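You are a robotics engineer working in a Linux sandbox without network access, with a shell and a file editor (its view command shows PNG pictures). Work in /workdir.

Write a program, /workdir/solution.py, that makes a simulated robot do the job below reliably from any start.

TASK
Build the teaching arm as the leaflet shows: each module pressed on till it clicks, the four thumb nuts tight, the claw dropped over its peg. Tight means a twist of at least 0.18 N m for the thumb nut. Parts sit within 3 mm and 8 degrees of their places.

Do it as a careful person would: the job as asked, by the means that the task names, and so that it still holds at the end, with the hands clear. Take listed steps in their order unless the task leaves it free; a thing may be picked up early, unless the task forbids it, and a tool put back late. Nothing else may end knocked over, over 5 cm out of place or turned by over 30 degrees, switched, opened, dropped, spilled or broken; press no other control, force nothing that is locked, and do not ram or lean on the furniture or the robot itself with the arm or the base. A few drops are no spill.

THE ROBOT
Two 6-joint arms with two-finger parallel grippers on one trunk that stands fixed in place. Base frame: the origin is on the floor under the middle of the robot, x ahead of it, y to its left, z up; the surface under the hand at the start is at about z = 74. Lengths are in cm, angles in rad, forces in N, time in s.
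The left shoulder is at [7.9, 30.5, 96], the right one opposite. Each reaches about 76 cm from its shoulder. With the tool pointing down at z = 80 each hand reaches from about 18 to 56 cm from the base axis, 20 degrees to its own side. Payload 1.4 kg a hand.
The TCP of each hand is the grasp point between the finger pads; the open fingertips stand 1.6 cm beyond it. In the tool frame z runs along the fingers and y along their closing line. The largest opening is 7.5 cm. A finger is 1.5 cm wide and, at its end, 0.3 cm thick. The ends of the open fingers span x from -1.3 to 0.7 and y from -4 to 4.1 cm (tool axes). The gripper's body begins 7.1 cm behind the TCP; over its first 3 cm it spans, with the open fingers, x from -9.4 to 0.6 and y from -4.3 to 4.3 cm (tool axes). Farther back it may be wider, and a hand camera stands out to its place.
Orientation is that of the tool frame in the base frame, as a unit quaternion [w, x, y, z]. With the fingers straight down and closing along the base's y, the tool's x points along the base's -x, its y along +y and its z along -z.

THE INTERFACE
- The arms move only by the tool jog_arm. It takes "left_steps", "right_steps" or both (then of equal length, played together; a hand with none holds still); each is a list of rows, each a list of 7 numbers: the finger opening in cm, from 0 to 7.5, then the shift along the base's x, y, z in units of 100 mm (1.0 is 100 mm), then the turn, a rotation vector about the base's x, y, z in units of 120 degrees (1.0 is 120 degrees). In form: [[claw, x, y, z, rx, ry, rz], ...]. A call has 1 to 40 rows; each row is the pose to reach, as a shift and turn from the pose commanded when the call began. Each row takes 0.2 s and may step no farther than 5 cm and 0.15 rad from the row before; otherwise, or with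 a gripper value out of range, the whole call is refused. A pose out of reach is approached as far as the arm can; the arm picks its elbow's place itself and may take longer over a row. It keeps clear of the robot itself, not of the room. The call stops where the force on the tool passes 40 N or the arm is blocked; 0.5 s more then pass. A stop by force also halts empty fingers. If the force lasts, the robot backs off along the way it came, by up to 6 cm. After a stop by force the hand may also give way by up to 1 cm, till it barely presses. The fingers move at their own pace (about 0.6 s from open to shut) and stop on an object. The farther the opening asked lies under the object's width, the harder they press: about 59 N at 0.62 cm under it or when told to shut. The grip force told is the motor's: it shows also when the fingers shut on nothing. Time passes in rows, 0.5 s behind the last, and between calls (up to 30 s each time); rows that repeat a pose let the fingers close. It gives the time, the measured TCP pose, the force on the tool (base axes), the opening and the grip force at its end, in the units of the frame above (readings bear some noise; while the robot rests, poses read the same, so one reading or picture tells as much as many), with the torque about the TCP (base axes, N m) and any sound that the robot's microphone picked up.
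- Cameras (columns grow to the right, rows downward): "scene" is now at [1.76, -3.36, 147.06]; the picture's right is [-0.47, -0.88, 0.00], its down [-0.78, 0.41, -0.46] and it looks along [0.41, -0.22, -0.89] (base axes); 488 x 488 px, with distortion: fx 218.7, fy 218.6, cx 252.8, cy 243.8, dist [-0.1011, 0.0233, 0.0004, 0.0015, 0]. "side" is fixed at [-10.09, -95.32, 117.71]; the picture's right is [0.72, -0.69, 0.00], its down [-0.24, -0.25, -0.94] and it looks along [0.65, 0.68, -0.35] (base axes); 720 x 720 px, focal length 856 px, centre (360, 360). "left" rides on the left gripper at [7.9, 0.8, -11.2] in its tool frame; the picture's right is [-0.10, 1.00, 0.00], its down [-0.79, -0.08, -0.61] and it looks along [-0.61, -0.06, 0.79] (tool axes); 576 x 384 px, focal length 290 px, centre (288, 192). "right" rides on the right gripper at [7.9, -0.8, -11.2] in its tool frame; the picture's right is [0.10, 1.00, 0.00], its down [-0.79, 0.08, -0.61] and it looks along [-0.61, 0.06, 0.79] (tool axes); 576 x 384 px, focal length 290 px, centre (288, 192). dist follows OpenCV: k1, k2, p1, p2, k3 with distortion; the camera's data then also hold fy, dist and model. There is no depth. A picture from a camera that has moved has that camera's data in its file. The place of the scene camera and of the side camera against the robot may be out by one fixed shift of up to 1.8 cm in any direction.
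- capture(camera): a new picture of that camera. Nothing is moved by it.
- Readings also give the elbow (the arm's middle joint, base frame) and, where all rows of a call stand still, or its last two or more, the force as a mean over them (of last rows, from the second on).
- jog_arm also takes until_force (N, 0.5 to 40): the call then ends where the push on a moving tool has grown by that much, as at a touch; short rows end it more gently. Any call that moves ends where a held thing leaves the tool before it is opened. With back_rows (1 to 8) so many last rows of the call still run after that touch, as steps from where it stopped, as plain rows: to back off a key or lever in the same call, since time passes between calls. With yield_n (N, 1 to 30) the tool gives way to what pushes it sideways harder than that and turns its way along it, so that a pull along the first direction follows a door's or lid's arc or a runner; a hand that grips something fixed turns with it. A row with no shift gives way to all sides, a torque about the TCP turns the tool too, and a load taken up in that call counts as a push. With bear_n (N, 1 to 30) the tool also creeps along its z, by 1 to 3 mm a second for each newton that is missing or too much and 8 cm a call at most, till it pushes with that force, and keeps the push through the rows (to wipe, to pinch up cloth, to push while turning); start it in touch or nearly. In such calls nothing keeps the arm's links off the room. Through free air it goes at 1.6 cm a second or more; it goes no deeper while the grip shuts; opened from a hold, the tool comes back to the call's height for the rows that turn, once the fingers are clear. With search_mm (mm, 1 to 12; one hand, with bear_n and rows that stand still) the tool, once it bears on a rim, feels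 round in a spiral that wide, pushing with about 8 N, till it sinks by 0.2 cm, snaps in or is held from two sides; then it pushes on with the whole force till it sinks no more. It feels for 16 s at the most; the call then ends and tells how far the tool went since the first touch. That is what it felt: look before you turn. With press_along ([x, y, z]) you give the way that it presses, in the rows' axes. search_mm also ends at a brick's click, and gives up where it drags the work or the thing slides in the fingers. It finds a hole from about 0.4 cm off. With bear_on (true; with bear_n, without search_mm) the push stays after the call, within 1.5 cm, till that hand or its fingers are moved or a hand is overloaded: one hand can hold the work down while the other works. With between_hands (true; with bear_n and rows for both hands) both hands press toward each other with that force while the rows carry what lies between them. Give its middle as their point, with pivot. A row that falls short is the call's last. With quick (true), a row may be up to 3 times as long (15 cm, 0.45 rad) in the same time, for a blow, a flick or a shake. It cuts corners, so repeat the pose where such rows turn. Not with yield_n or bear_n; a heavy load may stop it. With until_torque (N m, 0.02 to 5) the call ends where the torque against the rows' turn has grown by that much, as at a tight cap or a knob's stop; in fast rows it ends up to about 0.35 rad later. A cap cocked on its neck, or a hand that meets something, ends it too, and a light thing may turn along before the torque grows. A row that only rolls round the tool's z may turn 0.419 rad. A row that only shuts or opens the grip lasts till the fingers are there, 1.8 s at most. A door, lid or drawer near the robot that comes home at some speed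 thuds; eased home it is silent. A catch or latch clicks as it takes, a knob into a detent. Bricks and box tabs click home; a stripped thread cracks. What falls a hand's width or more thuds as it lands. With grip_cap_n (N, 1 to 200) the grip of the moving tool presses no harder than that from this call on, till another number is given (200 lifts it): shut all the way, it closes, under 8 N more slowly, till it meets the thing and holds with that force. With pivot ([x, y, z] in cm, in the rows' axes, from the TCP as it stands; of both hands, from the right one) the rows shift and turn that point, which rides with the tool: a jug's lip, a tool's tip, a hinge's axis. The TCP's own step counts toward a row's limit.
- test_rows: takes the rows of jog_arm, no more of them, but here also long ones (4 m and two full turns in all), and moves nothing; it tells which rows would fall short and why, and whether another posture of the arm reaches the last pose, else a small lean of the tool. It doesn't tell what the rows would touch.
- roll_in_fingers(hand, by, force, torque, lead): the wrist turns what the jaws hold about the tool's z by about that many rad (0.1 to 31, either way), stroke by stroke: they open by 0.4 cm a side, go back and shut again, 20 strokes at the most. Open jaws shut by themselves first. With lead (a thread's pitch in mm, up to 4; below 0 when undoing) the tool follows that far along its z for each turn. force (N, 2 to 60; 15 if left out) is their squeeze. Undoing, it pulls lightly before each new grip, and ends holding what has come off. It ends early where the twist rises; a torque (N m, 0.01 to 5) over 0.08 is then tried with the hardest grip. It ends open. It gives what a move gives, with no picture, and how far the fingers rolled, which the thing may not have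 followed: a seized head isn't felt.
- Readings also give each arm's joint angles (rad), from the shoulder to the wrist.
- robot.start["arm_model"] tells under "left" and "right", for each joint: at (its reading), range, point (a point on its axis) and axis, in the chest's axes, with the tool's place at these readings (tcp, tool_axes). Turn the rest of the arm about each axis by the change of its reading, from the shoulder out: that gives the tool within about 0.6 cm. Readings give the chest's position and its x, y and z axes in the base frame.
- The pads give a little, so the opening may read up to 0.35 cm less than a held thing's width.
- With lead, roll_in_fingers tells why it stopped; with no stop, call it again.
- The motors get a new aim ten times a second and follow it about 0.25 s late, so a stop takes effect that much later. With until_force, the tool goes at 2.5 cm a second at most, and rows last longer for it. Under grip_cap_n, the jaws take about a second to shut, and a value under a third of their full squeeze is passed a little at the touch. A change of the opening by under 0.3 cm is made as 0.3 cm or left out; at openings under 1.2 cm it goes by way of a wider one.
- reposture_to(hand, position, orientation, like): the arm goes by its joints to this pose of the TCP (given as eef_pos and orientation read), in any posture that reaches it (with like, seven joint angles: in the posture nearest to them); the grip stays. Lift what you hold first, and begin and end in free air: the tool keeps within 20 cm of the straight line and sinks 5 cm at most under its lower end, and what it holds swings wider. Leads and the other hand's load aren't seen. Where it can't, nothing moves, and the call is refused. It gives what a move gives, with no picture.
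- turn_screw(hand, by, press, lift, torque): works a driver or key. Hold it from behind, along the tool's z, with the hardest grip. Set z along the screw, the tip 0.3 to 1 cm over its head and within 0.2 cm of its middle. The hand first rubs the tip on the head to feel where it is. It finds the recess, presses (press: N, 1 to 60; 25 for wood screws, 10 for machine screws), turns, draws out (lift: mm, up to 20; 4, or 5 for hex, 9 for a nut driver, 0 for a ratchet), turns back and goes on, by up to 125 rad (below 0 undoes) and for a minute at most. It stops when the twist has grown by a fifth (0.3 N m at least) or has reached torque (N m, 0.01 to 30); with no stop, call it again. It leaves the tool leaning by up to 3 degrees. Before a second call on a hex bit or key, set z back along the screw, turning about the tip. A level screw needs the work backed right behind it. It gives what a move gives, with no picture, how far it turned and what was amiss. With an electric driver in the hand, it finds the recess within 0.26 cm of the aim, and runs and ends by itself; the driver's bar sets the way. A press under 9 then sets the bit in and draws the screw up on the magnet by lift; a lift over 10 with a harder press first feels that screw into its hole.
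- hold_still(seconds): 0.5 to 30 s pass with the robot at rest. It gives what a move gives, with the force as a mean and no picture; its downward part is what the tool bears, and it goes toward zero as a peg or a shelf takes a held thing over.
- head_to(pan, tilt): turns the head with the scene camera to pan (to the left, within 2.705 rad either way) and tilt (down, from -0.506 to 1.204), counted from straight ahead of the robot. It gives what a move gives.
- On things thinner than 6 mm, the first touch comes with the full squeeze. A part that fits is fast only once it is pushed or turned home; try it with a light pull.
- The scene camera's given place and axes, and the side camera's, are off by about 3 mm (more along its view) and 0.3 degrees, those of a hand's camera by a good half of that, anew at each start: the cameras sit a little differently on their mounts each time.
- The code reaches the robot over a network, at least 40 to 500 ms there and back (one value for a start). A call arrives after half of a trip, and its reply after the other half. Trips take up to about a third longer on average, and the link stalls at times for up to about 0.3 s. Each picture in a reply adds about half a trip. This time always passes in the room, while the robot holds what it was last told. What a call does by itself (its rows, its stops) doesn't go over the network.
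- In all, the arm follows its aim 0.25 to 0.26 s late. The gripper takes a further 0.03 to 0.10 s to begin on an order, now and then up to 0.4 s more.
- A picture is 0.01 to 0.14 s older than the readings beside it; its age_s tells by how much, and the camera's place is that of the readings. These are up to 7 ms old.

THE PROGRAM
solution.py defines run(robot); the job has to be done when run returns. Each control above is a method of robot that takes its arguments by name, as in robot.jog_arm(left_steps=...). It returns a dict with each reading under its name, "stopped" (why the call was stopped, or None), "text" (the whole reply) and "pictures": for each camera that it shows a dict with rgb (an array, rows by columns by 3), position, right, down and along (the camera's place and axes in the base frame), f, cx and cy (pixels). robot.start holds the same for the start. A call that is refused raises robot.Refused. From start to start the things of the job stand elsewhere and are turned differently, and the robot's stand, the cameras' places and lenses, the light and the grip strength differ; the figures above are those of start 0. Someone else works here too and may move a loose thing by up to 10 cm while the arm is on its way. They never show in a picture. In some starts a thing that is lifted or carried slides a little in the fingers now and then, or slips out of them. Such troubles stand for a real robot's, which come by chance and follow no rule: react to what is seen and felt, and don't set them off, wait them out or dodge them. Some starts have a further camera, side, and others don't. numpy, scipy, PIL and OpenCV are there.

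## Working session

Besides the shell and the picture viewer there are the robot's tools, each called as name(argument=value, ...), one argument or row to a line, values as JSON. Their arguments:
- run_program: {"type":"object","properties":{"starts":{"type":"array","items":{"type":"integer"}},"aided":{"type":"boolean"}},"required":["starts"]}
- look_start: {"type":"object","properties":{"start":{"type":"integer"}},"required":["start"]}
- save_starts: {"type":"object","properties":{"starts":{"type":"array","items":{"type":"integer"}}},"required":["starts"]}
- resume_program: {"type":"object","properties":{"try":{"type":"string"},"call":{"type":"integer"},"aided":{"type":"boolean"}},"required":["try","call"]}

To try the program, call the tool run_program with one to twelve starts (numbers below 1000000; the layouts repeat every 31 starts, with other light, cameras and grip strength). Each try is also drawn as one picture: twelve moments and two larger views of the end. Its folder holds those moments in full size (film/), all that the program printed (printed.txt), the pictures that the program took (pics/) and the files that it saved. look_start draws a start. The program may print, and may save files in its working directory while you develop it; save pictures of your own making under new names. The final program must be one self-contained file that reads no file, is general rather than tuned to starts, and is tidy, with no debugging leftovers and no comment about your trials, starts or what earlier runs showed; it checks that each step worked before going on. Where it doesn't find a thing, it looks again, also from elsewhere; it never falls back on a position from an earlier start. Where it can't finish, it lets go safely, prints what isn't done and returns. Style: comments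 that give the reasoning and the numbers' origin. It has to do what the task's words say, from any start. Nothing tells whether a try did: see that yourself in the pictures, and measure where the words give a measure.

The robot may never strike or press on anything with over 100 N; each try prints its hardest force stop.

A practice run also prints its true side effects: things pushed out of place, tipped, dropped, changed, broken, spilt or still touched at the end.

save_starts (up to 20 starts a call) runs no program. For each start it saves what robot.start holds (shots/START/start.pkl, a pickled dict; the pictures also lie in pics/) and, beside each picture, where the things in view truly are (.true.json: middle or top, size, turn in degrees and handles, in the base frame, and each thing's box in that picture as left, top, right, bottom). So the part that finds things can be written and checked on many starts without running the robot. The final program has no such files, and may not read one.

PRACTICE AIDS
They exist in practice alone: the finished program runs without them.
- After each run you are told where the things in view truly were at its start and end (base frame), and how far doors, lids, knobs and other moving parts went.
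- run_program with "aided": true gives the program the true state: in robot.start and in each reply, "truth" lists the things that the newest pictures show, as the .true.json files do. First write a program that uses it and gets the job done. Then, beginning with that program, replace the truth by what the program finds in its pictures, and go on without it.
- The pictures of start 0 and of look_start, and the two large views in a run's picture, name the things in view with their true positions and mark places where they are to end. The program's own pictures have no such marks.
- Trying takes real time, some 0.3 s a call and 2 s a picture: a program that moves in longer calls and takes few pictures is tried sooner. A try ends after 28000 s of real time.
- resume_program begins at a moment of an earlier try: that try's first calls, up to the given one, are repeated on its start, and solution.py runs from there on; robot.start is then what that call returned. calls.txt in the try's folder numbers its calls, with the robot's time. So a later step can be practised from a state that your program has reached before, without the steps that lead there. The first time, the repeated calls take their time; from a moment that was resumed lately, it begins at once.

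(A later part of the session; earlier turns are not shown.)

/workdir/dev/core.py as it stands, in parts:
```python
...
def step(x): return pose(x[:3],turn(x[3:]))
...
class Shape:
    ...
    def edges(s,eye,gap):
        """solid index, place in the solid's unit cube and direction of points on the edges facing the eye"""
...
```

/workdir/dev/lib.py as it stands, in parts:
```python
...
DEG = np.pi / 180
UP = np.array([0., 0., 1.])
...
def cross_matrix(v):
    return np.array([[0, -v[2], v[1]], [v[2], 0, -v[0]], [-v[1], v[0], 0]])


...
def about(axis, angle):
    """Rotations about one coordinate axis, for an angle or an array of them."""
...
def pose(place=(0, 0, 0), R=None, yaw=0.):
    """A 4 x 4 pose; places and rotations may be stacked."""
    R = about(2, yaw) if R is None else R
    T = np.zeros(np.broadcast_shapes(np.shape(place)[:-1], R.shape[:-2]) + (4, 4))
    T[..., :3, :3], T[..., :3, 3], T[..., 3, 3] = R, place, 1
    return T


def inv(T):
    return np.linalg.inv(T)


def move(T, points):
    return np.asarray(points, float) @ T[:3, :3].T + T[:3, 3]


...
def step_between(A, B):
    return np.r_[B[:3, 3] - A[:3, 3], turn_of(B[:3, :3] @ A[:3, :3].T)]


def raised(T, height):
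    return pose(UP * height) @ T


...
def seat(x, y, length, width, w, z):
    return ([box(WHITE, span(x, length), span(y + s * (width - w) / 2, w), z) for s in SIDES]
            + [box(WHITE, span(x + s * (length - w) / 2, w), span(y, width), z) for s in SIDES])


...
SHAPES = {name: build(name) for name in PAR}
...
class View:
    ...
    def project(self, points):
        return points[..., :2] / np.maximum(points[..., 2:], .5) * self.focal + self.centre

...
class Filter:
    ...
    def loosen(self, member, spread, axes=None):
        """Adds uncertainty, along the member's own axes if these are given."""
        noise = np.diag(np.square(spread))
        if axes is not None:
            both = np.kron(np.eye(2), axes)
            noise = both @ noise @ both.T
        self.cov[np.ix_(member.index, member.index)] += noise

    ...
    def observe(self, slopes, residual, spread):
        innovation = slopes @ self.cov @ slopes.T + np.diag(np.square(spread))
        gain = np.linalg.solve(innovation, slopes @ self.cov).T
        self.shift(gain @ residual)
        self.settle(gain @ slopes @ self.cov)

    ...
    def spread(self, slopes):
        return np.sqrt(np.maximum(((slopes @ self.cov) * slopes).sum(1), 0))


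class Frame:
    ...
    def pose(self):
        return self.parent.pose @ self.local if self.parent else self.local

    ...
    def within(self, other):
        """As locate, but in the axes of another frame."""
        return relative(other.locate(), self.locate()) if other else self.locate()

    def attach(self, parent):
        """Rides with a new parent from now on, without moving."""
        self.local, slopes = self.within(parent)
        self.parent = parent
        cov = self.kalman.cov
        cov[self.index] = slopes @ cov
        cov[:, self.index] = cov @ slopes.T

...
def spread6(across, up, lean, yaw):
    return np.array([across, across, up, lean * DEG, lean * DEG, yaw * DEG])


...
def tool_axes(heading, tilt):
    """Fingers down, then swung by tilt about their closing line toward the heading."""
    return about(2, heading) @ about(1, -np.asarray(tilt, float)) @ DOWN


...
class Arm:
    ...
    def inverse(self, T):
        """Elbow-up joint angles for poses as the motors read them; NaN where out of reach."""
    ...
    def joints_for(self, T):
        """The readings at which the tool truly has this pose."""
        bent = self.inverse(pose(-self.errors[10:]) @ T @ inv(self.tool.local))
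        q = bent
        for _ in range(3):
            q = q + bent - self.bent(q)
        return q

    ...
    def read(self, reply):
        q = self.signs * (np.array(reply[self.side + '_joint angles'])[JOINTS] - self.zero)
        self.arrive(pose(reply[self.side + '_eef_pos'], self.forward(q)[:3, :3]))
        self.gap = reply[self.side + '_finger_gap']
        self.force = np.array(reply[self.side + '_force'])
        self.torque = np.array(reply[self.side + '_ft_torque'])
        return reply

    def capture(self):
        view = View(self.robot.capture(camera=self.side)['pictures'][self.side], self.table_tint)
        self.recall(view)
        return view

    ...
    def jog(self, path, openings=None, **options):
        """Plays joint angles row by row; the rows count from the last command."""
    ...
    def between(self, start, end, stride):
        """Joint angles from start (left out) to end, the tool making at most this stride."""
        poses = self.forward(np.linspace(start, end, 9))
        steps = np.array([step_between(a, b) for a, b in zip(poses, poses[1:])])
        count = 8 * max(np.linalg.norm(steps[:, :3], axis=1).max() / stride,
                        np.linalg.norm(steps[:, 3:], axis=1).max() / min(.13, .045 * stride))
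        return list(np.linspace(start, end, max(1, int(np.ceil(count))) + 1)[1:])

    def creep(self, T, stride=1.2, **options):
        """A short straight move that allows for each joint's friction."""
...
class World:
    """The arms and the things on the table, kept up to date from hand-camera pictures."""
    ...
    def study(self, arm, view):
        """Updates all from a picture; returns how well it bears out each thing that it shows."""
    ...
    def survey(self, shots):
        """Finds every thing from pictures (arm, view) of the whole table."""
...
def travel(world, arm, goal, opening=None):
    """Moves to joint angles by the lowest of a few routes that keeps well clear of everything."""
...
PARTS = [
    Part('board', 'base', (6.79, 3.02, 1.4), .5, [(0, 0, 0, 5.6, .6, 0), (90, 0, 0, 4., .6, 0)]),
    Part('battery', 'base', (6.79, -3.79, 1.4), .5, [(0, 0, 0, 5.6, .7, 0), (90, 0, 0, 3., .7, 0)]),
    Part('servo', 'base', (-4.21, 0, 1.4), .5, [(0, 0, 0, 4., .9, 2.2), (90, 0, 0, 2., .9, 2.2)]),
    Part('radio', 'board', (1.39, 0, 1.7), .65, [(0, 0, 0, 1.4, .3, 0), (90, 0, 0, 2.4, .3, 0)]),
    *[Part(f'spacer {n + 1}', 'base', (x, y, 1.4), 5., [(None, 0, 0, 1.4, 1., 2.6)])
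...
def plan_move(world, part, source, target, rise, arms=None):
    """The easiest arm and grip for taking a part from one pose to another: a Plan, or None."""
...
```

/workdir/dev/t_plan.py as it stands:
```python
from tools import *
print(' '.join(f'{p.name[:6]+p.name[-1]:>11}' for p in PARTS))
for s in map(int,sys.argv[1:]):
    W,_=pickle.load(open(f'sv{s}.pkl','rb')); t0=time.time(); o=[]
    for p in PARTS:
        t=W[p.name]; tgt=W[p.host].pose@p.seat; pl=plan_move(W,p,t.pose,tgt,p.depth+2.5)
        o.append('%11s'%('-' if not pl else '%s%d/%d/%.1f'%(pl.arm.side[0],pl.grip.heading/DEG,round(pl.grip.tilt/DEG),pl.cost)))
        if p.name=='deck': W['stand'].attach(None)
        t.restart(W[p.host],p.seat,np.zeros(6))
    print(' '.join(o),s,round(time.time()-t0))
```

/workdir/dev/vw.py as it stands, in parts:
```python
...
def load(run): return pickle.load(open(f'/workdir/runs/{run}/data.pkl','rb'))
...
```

```bash
cd /workdir; cat src/f_world.py src/g_plan.py; cat dev/m_survey.py dev/rec.py dev/mk.py dev/tools.py dev/vw.py
```

```text
# ---------------------------------------------------------------- finding and following things

TRAY_TOP, STAND_TOP = .8, 1.4
TRAY_SLOTS = {f'{kind} {n + 1}': pose((7.5 - 5 * n, y, TRAY_TOP))
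              for kind, y in (('spacer', 2.8), ('nut', -2.8)) for n in range(4)}
# Large and many-coloured things are sought first, so that small ones can't be seen in them.
SOUGHT = ['base', 'leaflet', 'tray', 'deck', 'board', 'battery', 'radio', 'disc', 'forearm',
          'upper', 'claw', 'shoulder', 'servo', 'elbow', 'head']
# What a search compares, where that is not the bare shape: the tray with its load, and the
# foot of the leaflet with a strip of table before it.
LOOKS = {
    'tray': Shape(SHAPES['tray'].solids + [solid for name, T in TRAY_SLOTS.items()
                                          for solid in SHAPES[name[:-2]].placed(T)]),
    'leaflet': Shape(Shape([box(WHITE, (0, 9), 41.5, (-.2, 0))]).placed(
        pose(R=about(1, -PAR['leaflet']['a']))) + [box(TABLE, (-2.5, 0), 41.5, (0, .1))]),
}


def best_pose(evidence, shape, poses, spread, rounds=5):
    """The best of the poses in the given pictures, bettered by ever smaller random steps.

    spread gives the steps' axes and sizes, a row for each. Returns a merit (1: the whole shape
    shows in its own colours) and the pose.
    """
    def score(poses, thinning=1):
        return sum(np.array(e.score(shape, poses, thinning)) for e in evidence)

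    if len(poses) > 100:
        rough = np.concatenate([score(poses[i:i + 500], 5)[0] for i in range(0, len(poses), 500)])
        poses = poses[np.argsort(-rough)[:100]]
    chance, middle = np.random.default_rng(0), pose(shape.middle)
    for size in .65 ** np.arange(rounds + 1):
        scores = score(poses)
        best, (gain, shown, whole) = poses[scores[0].argmax()], scores[:, scores[0].argmax()]
        steps = size * chance.normal(size=(40, len(spread))) @ spread
        steps[0] = 0
        poses = np.array([nudged(best @ middle, step) for step in steps]) @ inv(middle)
    return gain / 3 / max(shown, .8 * whole), best


class World:
    """The arms and the things on the table, kept up to date from hand-camera pictures."""

    def __init__(self, robot):
        self.kalman = Filter()
        self.arms = [Arm(robot, side, self.kalman) for side in ('right', 'left')]
        self.things = {name: Thing(self.kalman, name)
                       for name in SOUGHT + ['stand'] + list(TRAY_SLOTS)}

    def __getitem__(self, name):
        return self.things[name]

    def known(self, but=()):
        return [t for t in self.things.values() if t.known and t not in but]

    def evidence(self, arm, view, but=()):
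        return Evidence(view, arm.camera.pose,
                        [(t.shape, t.pose) for t in self.known(but)] + arm.hand_items())

    def study(self, arm, view):
        """Updates all from a picture; returns how well it bears out each thing that it shows."""
        things = [t for t in self.known() if t.name not in ('leaflet', 'stand')]
        supports = {}
        while True:
            others = self.known(but=things)
            step, drop, edges = fit_edges(self.kalman, view, arm.camera, things, lambda: [
                (t.shape, t.pose) for t in others] + arm.hand_items())
            clear = {t: e.support() for t, e in edges.items() if e.trust.sum() > 8}
            supports.update(clear)
            astray = [t for t in clear if clear[t] < .45]
            if not astray:
                self.kalman.settle(drop)
                self.edges = edges
                return supports
            self.kalman.shift(-step)
            things = [t for t in things if t not in astray]

    def search(self, thing, evidence, turns):
        """Where on the table the thing shows best, and how convincingly (1: in full)."""
        shape = LOOKS.get(thing.name, thing.shape)
        cell = .3 + .06 * shape.radius
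        poses = []
        for R in turns:
            rest = -(CUBE * (shape.high - shape.low) / 2 @ R[2]).min()
            height = TABLE_Z + rest + (STAND_TOP if thing.name == 'deck' else 0)
            spots = evidence.spots(shape, height)
            spots = np.unique((spots[:, :2] / cell).round(), axis=0) * cell
            spots = spots[(spots[:, 0] > 20) & (spots[:, 0] < 88) & (abs(spots[:, 1]) < 85)]
            poses.append(pose(np.c_[spots, np.full(len(spots), height)] - R @ shape.middle, R))
        poses = np.concatenate(poses)
        if not len(poses):
            return 0, None
        return best_pose([evidence], shape, poses, np.diag(spread6(.6 * cell, 0, 0, 6))[[0, 1, 5]])

    def set_down(self, thing, T, doubt=1.):
        """Enters a thing as resting on the table, with whatever comes with it."""
        thing.restart(None, T, spread6(doubt, .02, .1, 6 * doubt))
        thing.known = True
        if thing.name == 'tray':
            for name, slot in TRAY_SLOTS.items():
                self[name].restart(thing, slot, spread6(.04, .02, .5, 0))
                self[name].known = True
        if thing.name == 'deck':
            self['stand'].restart(thing, pose(-UP * STAND_TOP), spread6(.05, 0, 0, 1))
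            self['stand'].known = True

    def survey(self, shots):
        """Finds every thing from pictures (arm, view) of the whole table."""
        upright = about(2, np.arange(-145, -30, 11) * DEG)
        base = self['base']
        for arm in self.arms:
            views = [view for owner, view in shots if owner is arm]
            # The top rows of these pictures show mostly bare table.
            tint = np.median(np.vstack([view.features[:100:3, ::3] for view in views]), (0, 1))
            arm.table_tint = arm.table_tint + tint
            finds = []
            for view in views:
                view.features -= tint
                arm.recall(view)
                finds.append(self.search(base, self.evidence(arm, view, but=[base]), upright))
            order = np.argsort([-merit for merit, _ in finds])
            arm.recall(views[order[0]])
            T = finds[order[0]][1]
            seen = inv(arm.camera.pose) @ T
            if not base.known:
                self.set_down(base, T, doubt=10)
            base.insist(arm.camera, seen, [.6, .6, 2.] + [6 * DEG] * 3)
            for k in order:
                arm.recall(views[k])
                self.study(arm, views[k])
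        evidence = []
        for arm, view in shots:
            arm.recall(view)
            evidence.append(self.evidence(arm, view))
        for name in SOUGHT[1:]:
            thing = self[name]
            if name == 'leaflet':
                # It stands behind the base, facing the robot.
                poses = np.array([pose(base.pose[:3, 3] + [x, y, 0], yaw=yaw * DEG)
                                  for x in range(10, 34, 2) for y in range(-15, 16, 3)
                                  for yaw in (-8, 0, 8)])
                finds = [(1, best_pose(evidence, LOOKS[name], poses,
                                       np.diag(spread6(1, 0, 0, 3))[[0, 1, 5]])[1])]
            else:
                finds = [self.search(thing, e, upright) for e in evidence]
            merit, T = max(finds, key=lambda find: find[0])
            thing.finds = finds
            if merit > .3:
                before = self.known()
                self.set_down(thing, T)
                for e in evidence:
                    e.explain([(t.shape, t.pose) for t in self.known(but=before)])
        self.supports = {}
        for arm, view in shots:
            arm.recall(view)
            for t, s in self.study(arm, view).items():
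                self.supports.setdefault(t.name, []).append(round(float(s), 2))


# ---------------------------------------------------------------- keeping clear

def finger_points():
    sections = np.array(FINGER_SECTIONS)[::-1]
    points = []
    for z in (1.65, 1.1, .5, -.2, -1, -1.9, -2.9, -4, -5, -6, -7.1):
        x0, x1, thickness = (np.interp(z, sections[:, 0], sections[:, k]) for k in (1, 2, 3))
        count = int(np.ceil((x1 - x0) / (.7 - .12 * z))) + 1
        points += [(x, y, z) for x in np.linspace(x0, x1, count) for y in (0, thickness)]
    return np.array(points)


FINGER_POINTS = finger_points()
# Balls (x, y, z, radius) around the gripper's body, the wrist, the camera and its strut.
HAND_BALLS = np.array([(x, y, -8.8, 1.8) for x in (-7.8, -4.4, -1.) for y in (-2.8, 0, 2.8)]
                      + [(-4.4, 0, z, 3.8) for z in (-11.5, -15, -19)]
                      + [(x, 0, -13., 1.2) for x in (1, 3.5, 6)] + [(8.8, 0, -12.5, 2.9)])
PLATFORM = Shape([box(ANY, (-12, 15.5), 90., (82, 92))])       # what the arms are bolted to


def clearance(world, arm, qs, opening, ignore=(), load=None):
    """The free space around the arm at each set of joint angles, less a margin for errors.

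    load is a carried thing's (shape, pose in the tool frame).
    """
    qs = np.atleast_2d(qs)
    local = np.vstack([(FINGER_POINTS + [0, opening / 2, 0]) * [1, side, 1] for side in SIDES]
                      + [HAND_BALLS[:, :3]])
    radii = np.r_[np.zeros(2 * len(FINGER_POINTS)), HAND_BALLS[:, 3]]
    radii = radii + .04 * np.linalg.norm(local - [0, 0, 1.], axis=1)
    if load:
        skin = move(load[1], load[0].skin()[0][::4])
        local, radii = np.vstack([local, skin]), np.r_[radii, np.full(len(skin), .1)]
    points = move_each(arm.true_pose(qs) @ arm.tool.local, local)
    joints = arm.skeleton(arm.bent(qs))[1]
    links = np.array([[1, 0, 0], [.5, .5, 0], [.25, .75, 0], [0, 1, 0], [0, 0, 1]]) @ joints[:, 2:]
    points, radii = np.concatenate([points, links], 1), np.r_[radii, np.full(5, 6.)]
    free = points[..., 2] - TABLE_Z
    obstacles = [(t.shape, t.pose) for t in world.known(ignore) if t is not arm.held]
    for shape, T in obstacles + [(PLATFORM, np.eye(4))]:
        inside = (points - T[:3, 3]) @ T[:3, :3]
        near = np.maximum(shape.low - inside, inside - shape.high).max(-1) < radii + 4
        if near.any():
            free[near] = np.minimum(free[near], shape.distance(inside[near]))
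    return np.minimum((free - radii).min(1), 4)


def lifted(arm, q, level):
    """Joint angles with the tool raised to this level, drawn in where the reach needs it."""
    T = arm.true_pose(q)
    inward = unit((arm.foot - T[:3, 3]) * [1, 1, 0])
    shifts = np.outer(np.arange(0, 25, 1.5), inward) + UP * max(0, level - T[2, 3])
    options = arm.joints_for(pose(shifts) @ T @ arm.tool.local)
    return options[np.argmax(arm.room(options) > min(.08, arm.room(q) - .01))]


def travel(world, arm, goal, opening=None):
    """Moves to joint angles by the lowest of a few routes that keeps well clear of everything."""
    opening = arm.opening if opening is None else opening
    load = arm.held and (arm.held.shape, arm.held.local)
    heights = arm.true_pose([arm.q, goal])[:, 2, 3]
    routes = [[arm.q, goal]] + [[arm.q, lifted(arm, arm.q, level), lifted(arm, goal, level), goal]
                                for level in heights.min() + np.array([3, 6, 9, 13, 17, 22, 28])]
    best = None
    for route in routes:
        if not np.isfinite(route).all():
            continue
        path = np.array([route[0]] + [q for a, b in zip(route, route[1:])
                                      for q in arm.between(a, b, 1.2)])
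        width = max(opening, arm.gap) if load is None else arm.gap
        free = clearance(world, arm, path, width, load=load)
        hops = np.linalg.norm(np.diff(arm.true_pose(path)[:, :3, 3], axis=0), axis=1)
        run = np.r_[0, np.cumsum(hops)]
        # The ends may be tight, but the way has to open out from them.
        wanted = np.minimum(2.5, np.minimum(free[0] + .15 * run, free[-1] + .15 * (run[-1] - run)))
        shortfall = (wanted - free).max()
        if best is None or shortfall < best[0] - .1:
            best = shortfall, path, free
        if shortfall < .3:
            break
    shortfall, path, free = best
    if free.min() < min(0, free[0], free[-1]) - .1:
        raise Setback('there is no clear way')
    # The arm trails its aim and cuts corners, so it goes slowly where there is little room.
    rows, k = [], 0
    while k < len(path) - 1:
        k = min(k + int(np.clip(free[max(0, k - 3):k + 5].min(), 1, 3)), len(path) - 1)
        rows.append(path[k])
    reply = arm.jog(rows + rows[-1:] * 2, [opening] * (len(rows) + 2))
    if reply['stopped']:
        raise Setback('the arm was stopped on its way: ' + reply['stopped'])


# ---------------------------------------------------------------- choosing grips

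PAD = np.array([-.4, 0, .9])        # the middle of a fingertip's pad, in the tool frame
STUDS = [(x, y) for y in (3.6, -3.6) for x in (-8.7, .3)]


class Part:
    """How a part goes on: onto what, where, how deep it slides in, and how it can be gripped.

    A hold is (closing direction in degrees or None if round, x, y, width, least height of the
    fingertips, best height of the pad).
    """

    def __init__(self, name, host, place, depth, holds):
        self.name, self.host, self.seat, self.depth, self.holds = name, host, pose(place), depth, holds


PARTS = [
    Part('board', 'base', (6.79, 3.02, 1.4), .5, [(0, 0, 0, 5.6, .6, 0), (90, 0, 0, 4., .6, 0)]),
    Part('battery', 'base', (6.79, -3.79, 1.4), .5, [(0, 0, 0, 5.6, .7, 0), (90, 0, 0, 3., .7, 0)]),
    Part('servo', 'base', (-4.21, 0, 1.4), .5, [(0, 0, 0, 4., .9, 2.2), (90, 0, 0, 2., .9, 2.2)]),
    Part('radio', 'board', (1.39, 0, 1.7), .65, [(0, 0, 0, 1.4, .3, 0), (90, 0, 0, 2.4, .3, 0)]),
    *[Part(f'spacer {n + 1}', 'base', (x, y, 1.4), 5., [(None, 0, 0, 1.4, 1., 2.6)])
      for n, (x, y) in enumerate(STUDS)],
    Part('deck', 'base', (-4.2, 0, 5.2), 1.45, [(90, 0, 0, 5.2, -.6, .3)]
         + [(0, x, y, 2.2, -.6, .3) for x in (-4.5, 4.5) for y in (-3.8, 3.8)]),
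    *[Part(f'nut {n + 1}', 'base', (x, y, 5.8), .6, [(None, 0, 0, 2.6, .2, 0)])
      for n, (x, y) in enumerate(STUDS)],
    Part('disc', 'servo', (0, 0, 4.42), .85, [(None, 0, 0, 5.2, .2, 0)]),
    Part('shoulder', 'disc', (0, 0, 1.3), .9, [(0, 0, 0, 4.2, .5, 1.8), (90, 0, 0, 2.85, .5, 2.1)]),
    Part('upper', 'shoulder', (0, 0, 3.4), .9, [(0, 0, 0, 3., .4, 1.4), (90, 0, 0, 3., .5, 2.5)]),
    Part('elbow', 'upper', (0, 0, 5.8), .9, [(0, 0, 0, 3.2, .4, 1.5), (90, 0, 0, 2.45, .4, 1.7)]),
    Part('forearm', 'elbow', (0, 0, 2.7), .9, [(90, .3, 0, 2.4, .25, 0), (0, 0, 0, 1.36, 1.85, 0)]),
    Part('head', 'forearm', (0, 0, 1.75), .9, [(90, 0, 0, 2.6, .3, 1.3), (0, .24, 0, 2.7, .4, 1.6)]),
    Part('claw', 'forearm', (7.5, 0, .45), .9, [(90, -.2, 0, 3.35, .3, 0), (0, 0, 0, 3., 1.35, 0)]),
]


class Grip:
    """One way to hold a part: the tool's pose in the part's frame, and the hold that it uses."""

    def __init__(self, hold, heading, tilt):
        self.closing, x, y, self.width, floor, best = hold
        self.heading, self.tilt = heading, tilt
        R = tool_axes(heading, tilt)
        tips = (np.array([[-.9, 0, 1.65], [.4, 0, 1.65]]) - PAD) @ R[2]
        self.centre = np.array([x, y, max(best, floor - tips.min())])
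        self.pose = pose(self.centre - R @ PAD, R)


def grips_of(part):
    for hold in part.holds:
        headings = (np.arange(0, 360, 15) if hold[0] is None else hold[0] + np.array([90, 270]))
        for heading, tilt in itertools.product(headings, range(-20, 61, 5)):
            yield Grip(hold, heading * DEG, tilt * DEG)


def strain(arm, poses, rise):
    """How awkward it is to go straight up by rise from these tool poses; inf if impossible."""
    qs = np.array([arm.joints_for(raised(poses, height)) for height in (-.5, rise)])
    room = arm.room(qs).min(0)
    cost = (np.maximum(.3 - room, 0) * 6) ** 2 + .3 * np.nan_to_num(qs[0, :, 4:] ** 2).sum(1)
    return np.where(room > .05, cost, np.inf)


def elbow_room(world, arm, thing, T, grip, rise, spares):
    """The widest of these extra openings with which the hand has room, and how much it has."""
    qs = arm.joints_for(np.array([raised(T, h) for h in (0, .3 * rise, .6 * rise, rise)]))
    for spare in spares:
        opening = min(grip.width + spare, WIDEST)
        free = clearance(world, arm, qs, opening, ignore=[thing]).min()
        if free > .05:
            break
    return opening, free


def plan_move(world, part, source, target, rise, arms=None):
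    """The easiest arm and grip for taking a part from one pose to another: a Plan, or None."""
    thing, grips = world[part.name], list(grips_of(part))
    poses = np.array([grip.pose for grip in grips])
    tilts = np.array([grip.tilt for grip in grips])
    # A part that is round all over may arrive turned any way.
    spins = about(2, np.arange(0, 360, 15) * DEG) if thing.kind in ('nut', 'spacer') else [np.eye(3)]
    options = []
    for arm in arms or world.arms:
        cost = strain(arm, source @ poses, 4.5) + 2.5 * (tilts - 10 * DEG) ** 2
        cost += [.5 * (grip.width != part.holds[0][3]) for grip in grips]
        for spin in spins:
            total = cost + strain(arm, target @ pose(R=spin) @ poses, rise)
            options += [(c, arm, g, pose(R=spin)) for c, g in zip(total, grips) if np.isfinite(c)]
    best, checked = None, {}
    for cost, arm, grip, spin in sorted(options, key=lambda option: option[0])[:400]:
        if best and cost > best.cost:
            break
        if (arm, grip) not in checked:
            checked[arm, grip] = elbow_room(world, arm, thing, source @ grip.pose, grip, 4.5,
                                            (2.4, 1.6, 1.1))
        opening, free = checked[arm, grip]
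        if free < 0:
            continue
        release, free_there = elbow_room(world, arm, thing, target @ spin @ grip.pose, grip, rise,
                                         (1.4, .9))
        cost += .6 * (2.4 + grip.width - opening) + 3 * max(0, .2 - min(free, free_there))
        if free_there > 0 and (not best or cost < best.cost):
            best = Plan(cost, arm, grip, spin, opening, release)
    return best


Plan = collections.namedtuple('Plan', 'cost arm grip spin opening release')
def run(robot):
    robot=Recorder(robot); K=Filter(); arms={s:Arm(robot,s,K) for s in('left','right')}
    def go(a,p,h,t):
        q=a.inverse(pose(p,tool_axes(h*DEG,t*DEG))); assert a.room(q)>0,(p,q)
        r=a.jog(a.between(a.aim,q,4)+[q]); 
        if r['stopped']: print(r['stopped'])
    for s,g in(('right',-1),('left',1)):
        a=arms[s]; go(a,(30,42*g,99),20*g,5)
    for s,g in(('right',-1),('left',1)):
        a=arms[s]
        for p,h,t in(((33,-50,97),-15,0),((42,-52,97),-10,20),((42,-30,97),0,20),((34,-26,97),0,0),((34,-5,97),15,0),((42,-8,95),10,20)) if g<0 else (((33,42,97),10,0),((42,38,97),0,20),((42,15,97),-10,20),((34,18,97),-5,0),((33,-2,97),-20,5)):
            go(a,p,h,t); a.capture()
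        go(a,(30,42*g,99),20*g,5)
import pickle, time, sys, traceback
class Recorder:
    """logs every call and reply (pictures by number)"""
    def __init__(s,robot):
        s.r=robot; s.start=robot.start; s.Refused=robot.Refused; s.n=0; s.f=open('calls.pkl','wb'); s.clock=robot.start.get('clock',0)
        pickle.dump(dict(robot.start),s.f)
    def __getattr__(s,name):
        if name.startswith('__'): raise AttributeError(name)
        fn=getattr(s.r,name)
        def call(**kw):
            t=time.time(); r=fn(**kw); s.n+=1; s.clock=r.get('clock',s.clock)
            d=dict(r)
            if 'pictures' in d: d['pictures']={k:{a:(b if a!='rgb' else cv2.imencode('.png',b,[cv2.IMWRITE_PNG_COMPRESSION,1])[1]) for a,b in v.items()} for k,v in d['pictures'].items()}
            pickle.dump((s.n,name,kw,d,time.time()-t),s.f); s.f.flush(); return r
        return call
    def __reduce__(s): return (type(None),())
# builds solution.py for practice: library + recorder + a main file
import sys,glob
parts=[open(f).read() for f in sorted(glob.glob('/workdir/src/[a-z]_*.py'))]
open('/workdir/dev/lib.py','w').write(''.join(parts))
if len(sys.argv)>1:
    open('/workdir/solution.py','w').write(''.join(parts)+'\n'+open('/workdir/dev/rec.py').read()+'\n'+open(sys.argv[1]).read())
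import sys,pickle,json,time,glob,os; sys.path.insert(0,'/workdir/dev')
os.environ.setdefault('OPENBLAS_NUM_THREADS','1')
from lib import *
from vw import sheet,up
np.set_printoptions(precision=2,suppress=True,linewidth=200)
NAMES={'arm base':'base','battery pack':'battery','spacer':'spacer','deck plate':'deck','claw':'claw','control board':'board','radio module':'radio','base servo':'servo','thumb nut':'nut','turret disc':'disc','large joint servo':'shoulder'}
def calls(run):
    f=open(f'/workdir/runs/{run}/calls.pkl','rb'); st=pickle.load(f); L=[]
    while True:
        try: L.append(pickle.load(f))
        except (EOFError,pickle.UnpicklingError): return st,L
def pic(c):
    (k,p),=c[3]['pictures'].items(); p=dict(p); p['rgb']=cv2.imdecode(p['rgb'],1); return k,p
def truth(start):
    o=[]
    for t in json.load(open(f'/workdir/shots/{start%31}/pics/000_left.true.json'))['things']:
        n=NAMES[t['name']]; T=pose((*t['centre'][:2],t['foot_top_z'][0]),yaw=np.radians(t['yaw'])); T=T@pose(-SHAPES[n].middle*[1,1,0]) if n=='claw' else T
        o.append((n,T))
    return o
def draw(view,cam,edges,k=2,box=None,extra=(),flip=False):
    im=cv2.resize(view.rgb.astype('u1'),None,fx=k,fy=k,interpolation=cv2.INTER_CUBIC); Ci=inv(cam)
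    def dots(uv,cols):
        for p,c in zip((uv+.5)*k-.5,cols):
            if abs(p).max()<5000: cv2.circle(im,tuple(np.round(p*8).astype(int)),8,c,-1,cv2.LINE_AA,3)
    for t,e in edges.items(): dots(view.project(move(Ci@t.pose,e.points)),[(0,255,0) if h>.5 else (255,0,0) for h in e.hit])
    for sh,T in extra:
        T=Ci@T; P=move(T,sh.outline(-T[:3,3]@T[:3,:3],.25)[0]); P=P[P[:,2]>2]; dots(view.project(P),[(255,255,0)]*len(P))
    if box: im=im[box[1]*k:box[3]*k,box[0]*k:box[2]*k]
    return im[::-1,::-1].copy() if flip else im
import pickle, numpy as np, cv2
def load(run): return pickle.load(open(f'/workdir/runs/{run}/data.pkl','rb'))
def sheet(ims,cols,path='/workdir/v/a.png',labels=None):
    h=max(i.shape[0] for i in ims); w=max(i.shape[1] for i in ims); rows=(len(ims)+cols-1)//cols
    W=np.zeros((rows*h,cols*w,3),np.uint8)
    for k,i in enumerate(ims):
        y,x=(k//cols)*h,(k%cols)*w; W[y:y+i.shape[0],x:x+i.shape[1]]=i
        if labels is not None: cv2.putText(W,str(labels[k]),(x+4,y+16),0,0.55,(255,255,0),1,cv2.LINE_AA)
    cv2.imwrite(path,W[...,::-1])
def up(im,box,k,flip=False):
    x0,y0,x1,y1=box; o=cv2.resize(np.ascontiguousarray(im[y0:y1,x0:x1]),None,fx=k,fy=k,interpolation=cv2.INTER_CUBIC)
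    return o[::-1,::-1].copy() if flip else o
```

View /workdir/start0/pics/000_scene.png

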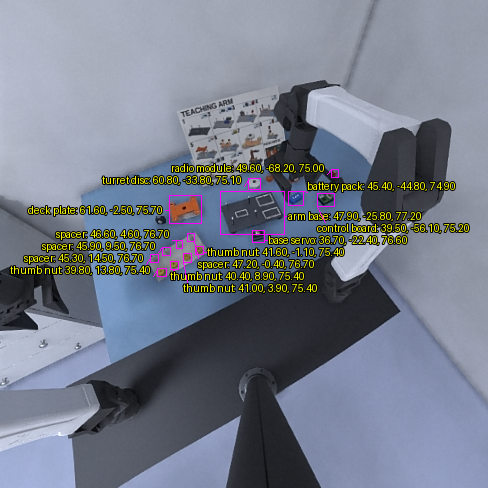

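View /workdir/start0/pics/000_side.png

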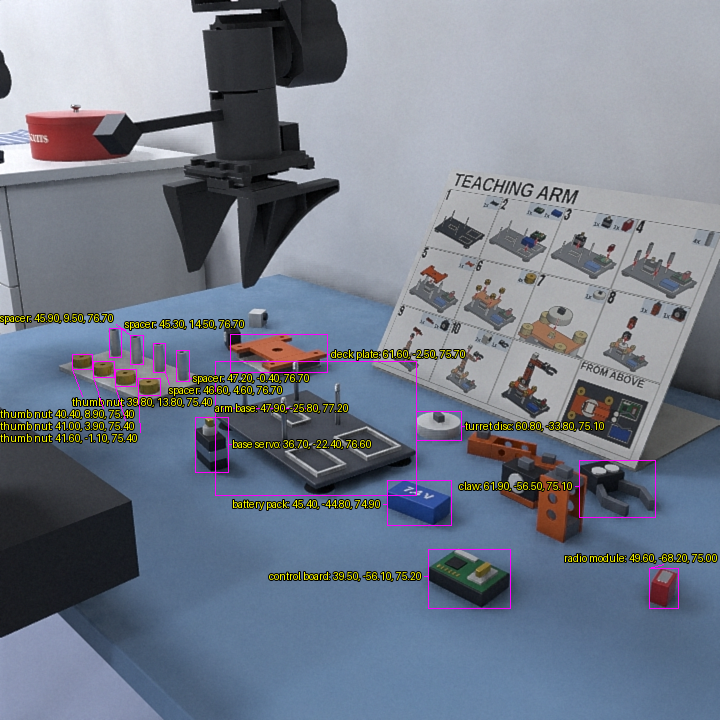

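```bash
cd /workdir/dev
cat > rec.py <<'EOF'
import pickle, time, sys, traceback, io, os
class Recorder:
    """logs every call and reply (pictures by number)"""
    def __init__(s,robot,n=0):
        s.r=robot; s.start=robot.start; s.Refused=robot.Refused; s.n=n; s.f=open('calls.pkl','wb'); s.clock=robot.start.get('clock',0)
        pickle.dump(dict(robot.start),s.f); s.truth=robot.start.get('truth')
    def __getattr__(s,name):
        if name.startswith('__'): raise AttributeError(name)
        fn=getattr(s.r,name)
        def call(**kw):
            t=time.time(); r=fn(**kw); s.n+=1; s.clock=r.get('clock',s.clock); s.truth=r.get('truth',s.truth)
            d=dict(r)
            if 'pictures' in d: d['pictures']={k:{a:(b if a!='rgb' else cv2.imencode('.png',b,[cv2.IMWRITE_PNG_COMPRESSION,1])[1]) for a,b in v.items()} for k,v in d['pictures'].items()}
            pickle.dump((s.n,name,kw,d,time.time()-t),s.f); s.f.flush(); return r
        return call
class _P(pickle.Pickler):
    def persistent_id(s,o):
        if isinstance(o,type) and globals().get(o.__name__) is o: return ('cls',o.__name__)
        if type(o).__name__ in('Recorder','Replay'): return ('robot',)
        if isinstance(o,Shape):
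            for k,v in SHAPES.items():
                if v is o: return ('shape',k)
        if isinstance(o,Part): return ('part',o.name)
        if isinstance(o,(Edges,View,Evidence)): return ('none',)
def dump(o,path):
    with open(path,'wb') as f: _P(f).dump(o)
def undump(path,robot=None):
    class U(pickle.Unpickler):
        def persistent_load(s,p): return {'cls':lambda:globals()[p[1]],'robot':lambda:robot,'shape':lambda:SHAPES[p[1]],'part':lambda:[x for x in PARTS if x.name==p[1]][0],'none':lambda:None}[p[0]]()
    return U(open(path,'rb')).load()
ROBOT=None; _LOG=None
np.set_printoptions(precision=2,suppress=True,linewidth=220)
def log(*a):
    global _LOG
    if _LOG is None: _LOG=open('log.txt','w')
    print(f'[{ROBOT.n} {ROBOT.clock:.0f}s]',*a,file=_LOG,flush=True)
def fmt(step): return '(%.2f %.2f %.2f|%.1f %.1f %.1f)'%(*step[:3],*(np.asarray(step[3:])/DEG))
def snap(world,arm,view):
    """overlay picture for debugging"""
    os.makedirs('ov',exist_ok=True); k=2
    im=cv2.resize(view.rgb.astype('u1'),None,fx=k,fy=k,interpolation=cv2.INTER_CUBIC); Ci=inv(arm.camera.pose)
    for t,e in world.edges.items():
        for p,h in zip((view.project(move(Ci@t.pose,e.points))+.5)*k-.5,e.hit):
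            if abs(p).max()<5000: cv2.circle(im,tuple(np.round(p*8).astype(int)),7,(0,255,0) if h>.5 else (255,0,0),-1,cv2.LINE_AA,3)
    cv2.imwrite(f'ov/{ROBOT.n}.jpg',im[::-1,::-1,::-1],[cv2.IMWRITE_JPEG_QUALITY,92])
EOF
cat > mk.py <<'EOF'
# builds solution.py for practice: library + recorder + a main file
import sys,glob
parts=[open(f).read() for f in sorted(glob.glob('/workdir/src/[a-z]_*.py'))]
lib=''.join(parts)+'\n'+open('/workdir/dev/rec.py').read()
open('/workdir/dev/lib.py','w').write(lib)
if len(sys.argv)>1:
    open('/workdir/solution.py','w').write(lib+'\n'+'\n'.join(open(f).read() for f in sys.argv[1:]))
EOF
cat > m_common.py <<'EOF'
PARK={'right':((30,-42,99),-20,5),'left':((30,42,99),20,5)}
def parked(a):
    p,h,t=PARK[a.side]; return a.inverse(pose(p,tool_axes(h*DEG,t*DEG)))
def survey0(world):
    def go(a,q):
        r=a.jog(a.between(a.aim,q,4)+[q])
    for a in world.arms: go(a,parked(a))
    shots=[]
    for a in world.arms:
        for p,h,t in(((33,-50,97),-15,0),((42,-52,97),-10,20),((42,-30,97),0,20),((34,-26,97),0,0),((34,-5,97),15,0),((42,-8,95),10,20)) if a.side=='right' else (((33,42,97),10,0),((42,38,97),0,20),((42,15,97),-10,20),((34,18,97),-5,0),((33,-2,97),-20,5)):
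            go(a,a.inverse(pose(p,tool_axes(h*DEG,t*DEG)))); shots.append((a,a.capture()))
        go(a,parked(a))
    world.survey(shots)
    log(world.supports)
def look(world,arm):
    v=arm.capture(); s=world.study(arm,v); snap(world,arm,v)
    log('look',' '.join(f'{t.name}:{x:.2f}' for t,x in s.items())); return s
def pick(world,part,plan):
    arm,grip,thing=plan.arm,plan.grip,world[part.name]; K=world.kalman
    travel(world,arm,arm.joints_for(raised(thing.pose@grip.pose,4.5)),plan.opening)
    look(world,arm); log('hover err',fmt(step_between(arm.tool.pose,thing.pose@grip.pose)))
    arm.creep(raised(thing.pose@grip.pose,2.)); look(world,arm); log('err',fmt(step_between(arm.tool.pose,thing.pose@grip.pose)))
    arm.creep(thing.pose@grip.pose); log('err',fmt(step_between(arm.tool.pose,thing.pose@grip.pose)),arm.force)
    look(world,arm); log('err',fmt(step_between(arm.tool.pose,thing.pose@grip.pose)))
    r=arm.grip(0.); log('gap',arm.gap,r[arm.side+'_finger_force'],r['text'][:150],arm.force)
    if thing.name=='deck': world['stand'].attach(None)
    thing.attach(arm.tool); arm.held=thing
    before=thing.local
    # closing centres and squares the part
    axes=thing.local[:3,:3]@about(2,grip.heading)
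    K.loosen(thing,[.05,.4,.03,2*DEG,.7*DEG,(6 if grip.closing is not None else 2 if thing.kind=='disc' else 0)*DEG],axes)
    T,sl=thing.within(arm.tool); c=T[:3,:3]@grip.centre
    rows=[(sl[:3]-cross_matrix(c)@sl[3:])[1]]; res=[-(T[:3,3]+c)[1]]; sp=[.04]
    for v in [UP]+([about(2,grip.heading)[:,0]] if grip.closing is not None else []):
        w=T[:3,:3]@v; rows.append((-cross_matrix(w)@sl[3:])[1]); res.append(-w[1]); sp.append(.4*DEG)
    K.observe(np.array(rows),np.array(res),sp)
    log('in hand',fmt(step_between(before,thing.local))); before=thing.local
    look(world,arm); log('seen',fmt(step_between(before,thing.local))); before=thing.local
    arm.creep(raised(arm.tool.pose,4.5)); K.loosen(thing,[.02,.01,.02,.1*DEG,.4*DEG,.1*DEG])
    look(world,arm); log('lifted',fmt(step_between(before,thing.local)),'gap',arm.gap,'sd',fmt(K.spread(thing.within(arm.camera)[1])))
def misfit_of(world,part,plan):
    T,sl=world[part.name].within(world[part.host]); return step_between(part.seat@plan.spin,T),world.kalman.spread(sl)
def goal(world,part,plan,h,off=(0,0,0)):
    return raised(world[part.host].pose@pose(off)@part.seat@plan.spin,h)@inv(world[part.name].local)
def report(world,part,plan,tag):
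    e,sd=misfit_of(world,part,plan); log(tag,fmt(e),'sd',fmt(sd),'F',plan.arm.force)
def said(r): return r['text'][:r['text'].find('clock')][:400].replace('\n',' / ')
EOF
cat > m_e1.py <<'EOF'
def place(world,part,plan):
    arm,thing=plan.arm,world[part.name]; K=world.kalman
    travel(world,arm,arm.joints_for(goal(world,part,plan,part.depth+3.5)))
    look(world,arm); report(world,part,plan,'hover')
    for h in (1.8,.9,.25):
        arm.creep(goal(world,part,plan,part.depth+h),stride=.5); report(world,part,plan,' moved'); look(world,arm); report(world,part,plan,'at %.1f'%h)
    r=arm.creep(goal(world,part,plan,0.),stride=.3); report(world,part,plan,'down'); log(r['text'][:200])
    K.loosen(arm.tool,[.1,.1,.1,.3*DEG,.3*DEG,.3*DEG]);K.loosen(thing,[.03,.01,.03,.2*DEG,1*DEG,.2*DEG]); look(world,arm); report(world,part,plan,'down seen')
    r=arm.jog([arm.aim]*5,bear_n=20,search_mm=3,press_along=[0,0,-1]); arm.aim=arm.q; log(r['text'][:500]); report(world,part,plan,'pressed')
    K.loosen(arm.tool,[.2,.2,.2,.5*DEG,.5*DEG,.5*DEG]);K.loosen(thing,[.05,.02,.05,.5*DEG,2*DEG,.5*DEG]); look(world,arm); report(world,part,plan,'pressed seen')
    r=arm.grip(plan.release); log(r['text'][:200])
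    thing.attach(world[part.host]); arm.held=None; K.loosen(thing,spread6(.1,.2,2,2))
    arm.creep(raised(arm.tool.pose,3.)); look(world,arm); report(world,part,plan,'released')
def run(robot):
    global ROBOT; robot=ROBOT=Recorder(robot); world=World(robot); survey0(world); dump(world,f'w{robot.n}.pkl')
    last=None
    for part in PARTS[:5]:
        plan=plan_move(world,part,world[part.name].pose,world[part.host].pose@part.seat,part.depth+3.5)
        log('=====',part.name,plan.arm.side,plan.grip.heading/DEG,plan.grip.tilt/DEG,plan.opening,plan.release)
        if last and last is not plan.arm: travel(world,last,parked(last))
        last=plan.arm
        pick(world,part,plan); dump((world,part,plan),f'h{robot.n}.pkl'); place(world,part,plan); dump(world,f'w{robot.n}.pkl')
EOF
python mk.py m_common.py m_e1.py; python -c "
import sys; sys.path.insert(0,'/workdir'); import solution"; python t_plan.py 2>&1 | head -30
```

```text
     boardd     battery      servoo      radioo     spacer1     spacer2     spacer3     spacer4       deckk      nut 11      nut 22      nut 33      nut 44       discc     shouldr      upperr      elboww     forearm       headd       claww
```

run_program(
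  starts=[3],
  aided=true,
)

```text
start 3: the program crashed; ended at 42 s after 27 calls; force stops 0; side effects: none; picture: runs/009_start3/film.png
truly, at the start (base frame, cm): arm base middle [51.2, -6.2, 77.2], turned -93.0 degrees; battery pack middle [40.8, -25.5, 74.9], turned -50.0 degrees; spacer middle [50.9, 37.5, 76.7], turned -84.0 degrees; spacer middle [51.4, 32.6, 76.7], turned -84.0 degrees; spacer middle [51.9, 27.6, 76.7], turned -84.0 degrees; spacer middle [52.4, 22.6, 76.7], turned -84.0 degrees; deck plate middle [61.2, 15.5, 75.7], turned -91.0 degrees; claw middle [70.0, -38.2, 75.1], turned -61.0 degrees; control board middle [36.3, -35.5, 75.2], turned -69.0 degrees; radio module middle [42.8, -38.2, 75.0], turned -94.0 degrees; base servo middle [48.3, 10.0, 76.6], turned -111.0 degrees; thumb nut middle [45.3, 37.0, 75.4], turned -84.0 degrees; thumb nut middle [45.8, 32.0, 75.4], turned -84.0 degrees; thumb nut middle [46.3, 27.0, 75.4], turned -84.0 degrees; thumb nut middle [46.8, 22.1, 75.4], turned -84.0 degrees; turret disc middle [54.2, -26.0, 75.1], turned -77.0 degrees
truly, at the end (base frame, cm): arm base middle [51.2, -6.2, 77.2], turned -93.0 degrees; battery pack middle [40.8, -25.5, 74.9], turned -50.0 degrees; spacer middle [50.9, 37.5, 76.7], turned -84.0 degrees; spacer middle [51.4, 32.6, 76.7], turned -84.0 degrees; spacer middle [51.9, 27.6, 76.7], turned -84.0 degrees; spacer middle [52.4, 22.6, 76.7], turned -84.0 degrees; deck plate middle [61.2, 15.5, 75.7], turned -91.0 degrees; claw middle [70.0, -38.2, 75.1], turned -61.0 degrees; control board middle [36.3, -35.5, 75.2], turned -69.0 degrees; radio module middle [42.8, -38.2, 75.0], turned -94.0 degrees; base servo middle [48.3, 10.0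, 76.6], turned -111.0 degrees; thumb nut middle [45.3, 37.0, 75.4], turned -84.0 degrees; thumb nut middle [45.8, 32.0, 75.4], turned -84.0 degrees; thumb nut middle [46.3, 27.0, 75.4], turned -84.0 degrees; thumb nut middle [46.8, 22.1, 75.4], turned -84.0 degrees; turret disc middle [54.2, -26.0, 75.1], turned -77.0 degrees
Traceback (most recent call last):
  File "solution.py", line 1423, in run
    pick(world,part,plan); dump((world,part,plan),f'h{robot.n}.pkl'); place(world,part,plan); dump(world,f'w{robot.n}.pkl')
    ~~~~^^^^^^^^^^^^^^^^^
  File "solution.py", line 1373, in pick
    travel(world,arm,arm.joints_for(raised(thing.pose@grip.pose,4.5)),plan.opening)
    ~~~~~~^^^^^^^^^^^^^^^^^^^^^^^^^^^^^^^^^^^^^^^^^^^^^^^^^^^^^^^^^^^^^^^^^^^^^^^^^
  File "solution.py", line 1193, in travel
    reply = arm.jog(rows + rows[-1:] * 2, [opening] * (len(rows) + 2))
  File "solution.py", line 909, in jog
    reply = self.read(self.robot.jog_arm(**{self.side + '_steps': rows}, **options))
                      ~~~~~~~~~~~~~~~~~~^^^^^^^^^^^^^^^^^^^^^^^^^^^^^^^^^^^^^^^^^^^
  File "solution.py", line 1318, in call
    t=time.time(); r=fn(**kw); s.n+=1; s.clock=r.get('clock',s.clock); s.truth=r.get('truth',s.truth)
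                     ~~^^^^^^
Refused: row 1 steps farther than a row can; nothing moved
```

run_program(
  starts=[3],
  aided=true,
)

```text
start 3: the program ran to its end; ended at 295 s after 154 calls; force stops 0; side effects: none; picture: runs/010_start3/film.png
truly, at the start (base frame, cm): arm base middle [51.2, -6.2, 77.2], turned -93.0 degrees; battery pack middle [40.8, -25.5, 74.9], turned -50.0 degrees; spacer middle [50.9, 37.5, 76.7], turned -84.0 degrees; spacer middle [51.4, 32.6, 76.7], turned -84.0 degrees; spacer middle [51.9, 27.6, 76.7], turned -84.0 degrees; spacer middle [52.4, 22.6, 76.7], turned -84.0 degrees; deck plate middle [61.2, 15.5, 75.7], turned -91.0 degrees; claw middle [70.0, -38.2, 75.1], turned -61.0 degrees; control board middle [36.3, -35.5, 75.2], turned -69.0 degrees; radio module middle [42.8, -38.2, 75.0], turned -94.0 degrees; base servo middle [48.3, 10.0, 76.6], turned -111.0 degrees; thumb nut middle [45.3, 37.0, 75.4], turned -84.0 degrees; thumb nut middle [45.8, 32.0, 75.4], turned -84.0 degrees; thumb nut middle [46.3, 27.0, 75.4], turned -84.0 degrees; thumb nut middle [46.8, 22.1, 75.4], turned -84.0 degrees; turret disc middle [54.2, -26.0, 75.1], turned -77.0 degrees
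truly, at the end (base frame, cm): arm base middle [51.2, -6.2, 77.2], turned -93.0 degrees; battery pack middle [47.2, -12.8, 76.6], turned -93.0 degrees; spacer middle [50.9, 37.5, 76.7], turned -84.0 degrees; spacer middle [51.4, 32.6, 76.7], turned -84.0 degrees; spacer middle [51.9, 27.6, 76.7], turned -84.0 degrees; spacer middle [55.3, 2.3, 77.3], turned -109.0 degrees; deck plate middle [61.2, 15.5, 75.7], turned -91.0 degrees; claw middle [70.0, -38.2, 75.1], turned -61.0 degrees; control board middle [53.9, -13.1, 76.7], turned -94.0 degrees; radio module middle [55.0, -14.6, 78.4], turned -94.0 degrees; base servo middle [51.4, -2.0, 78.2], turned -94.0 degrees; thumb nut middle [45.3, 37.0, 75.4], turned -84.0 degrees; thumb nut middle [45.8, 32.0, 75.4], turned -84.0 degrees; thumb nut middle [46.3, 27.0, 75.4], turned -84.0 degrees; thumb nut middle [46.8, 22.1, 75.4], turned -84.0 degrees; turret disc middle [54.2, -26.0, 75.1], turned -77.0 degrees
```

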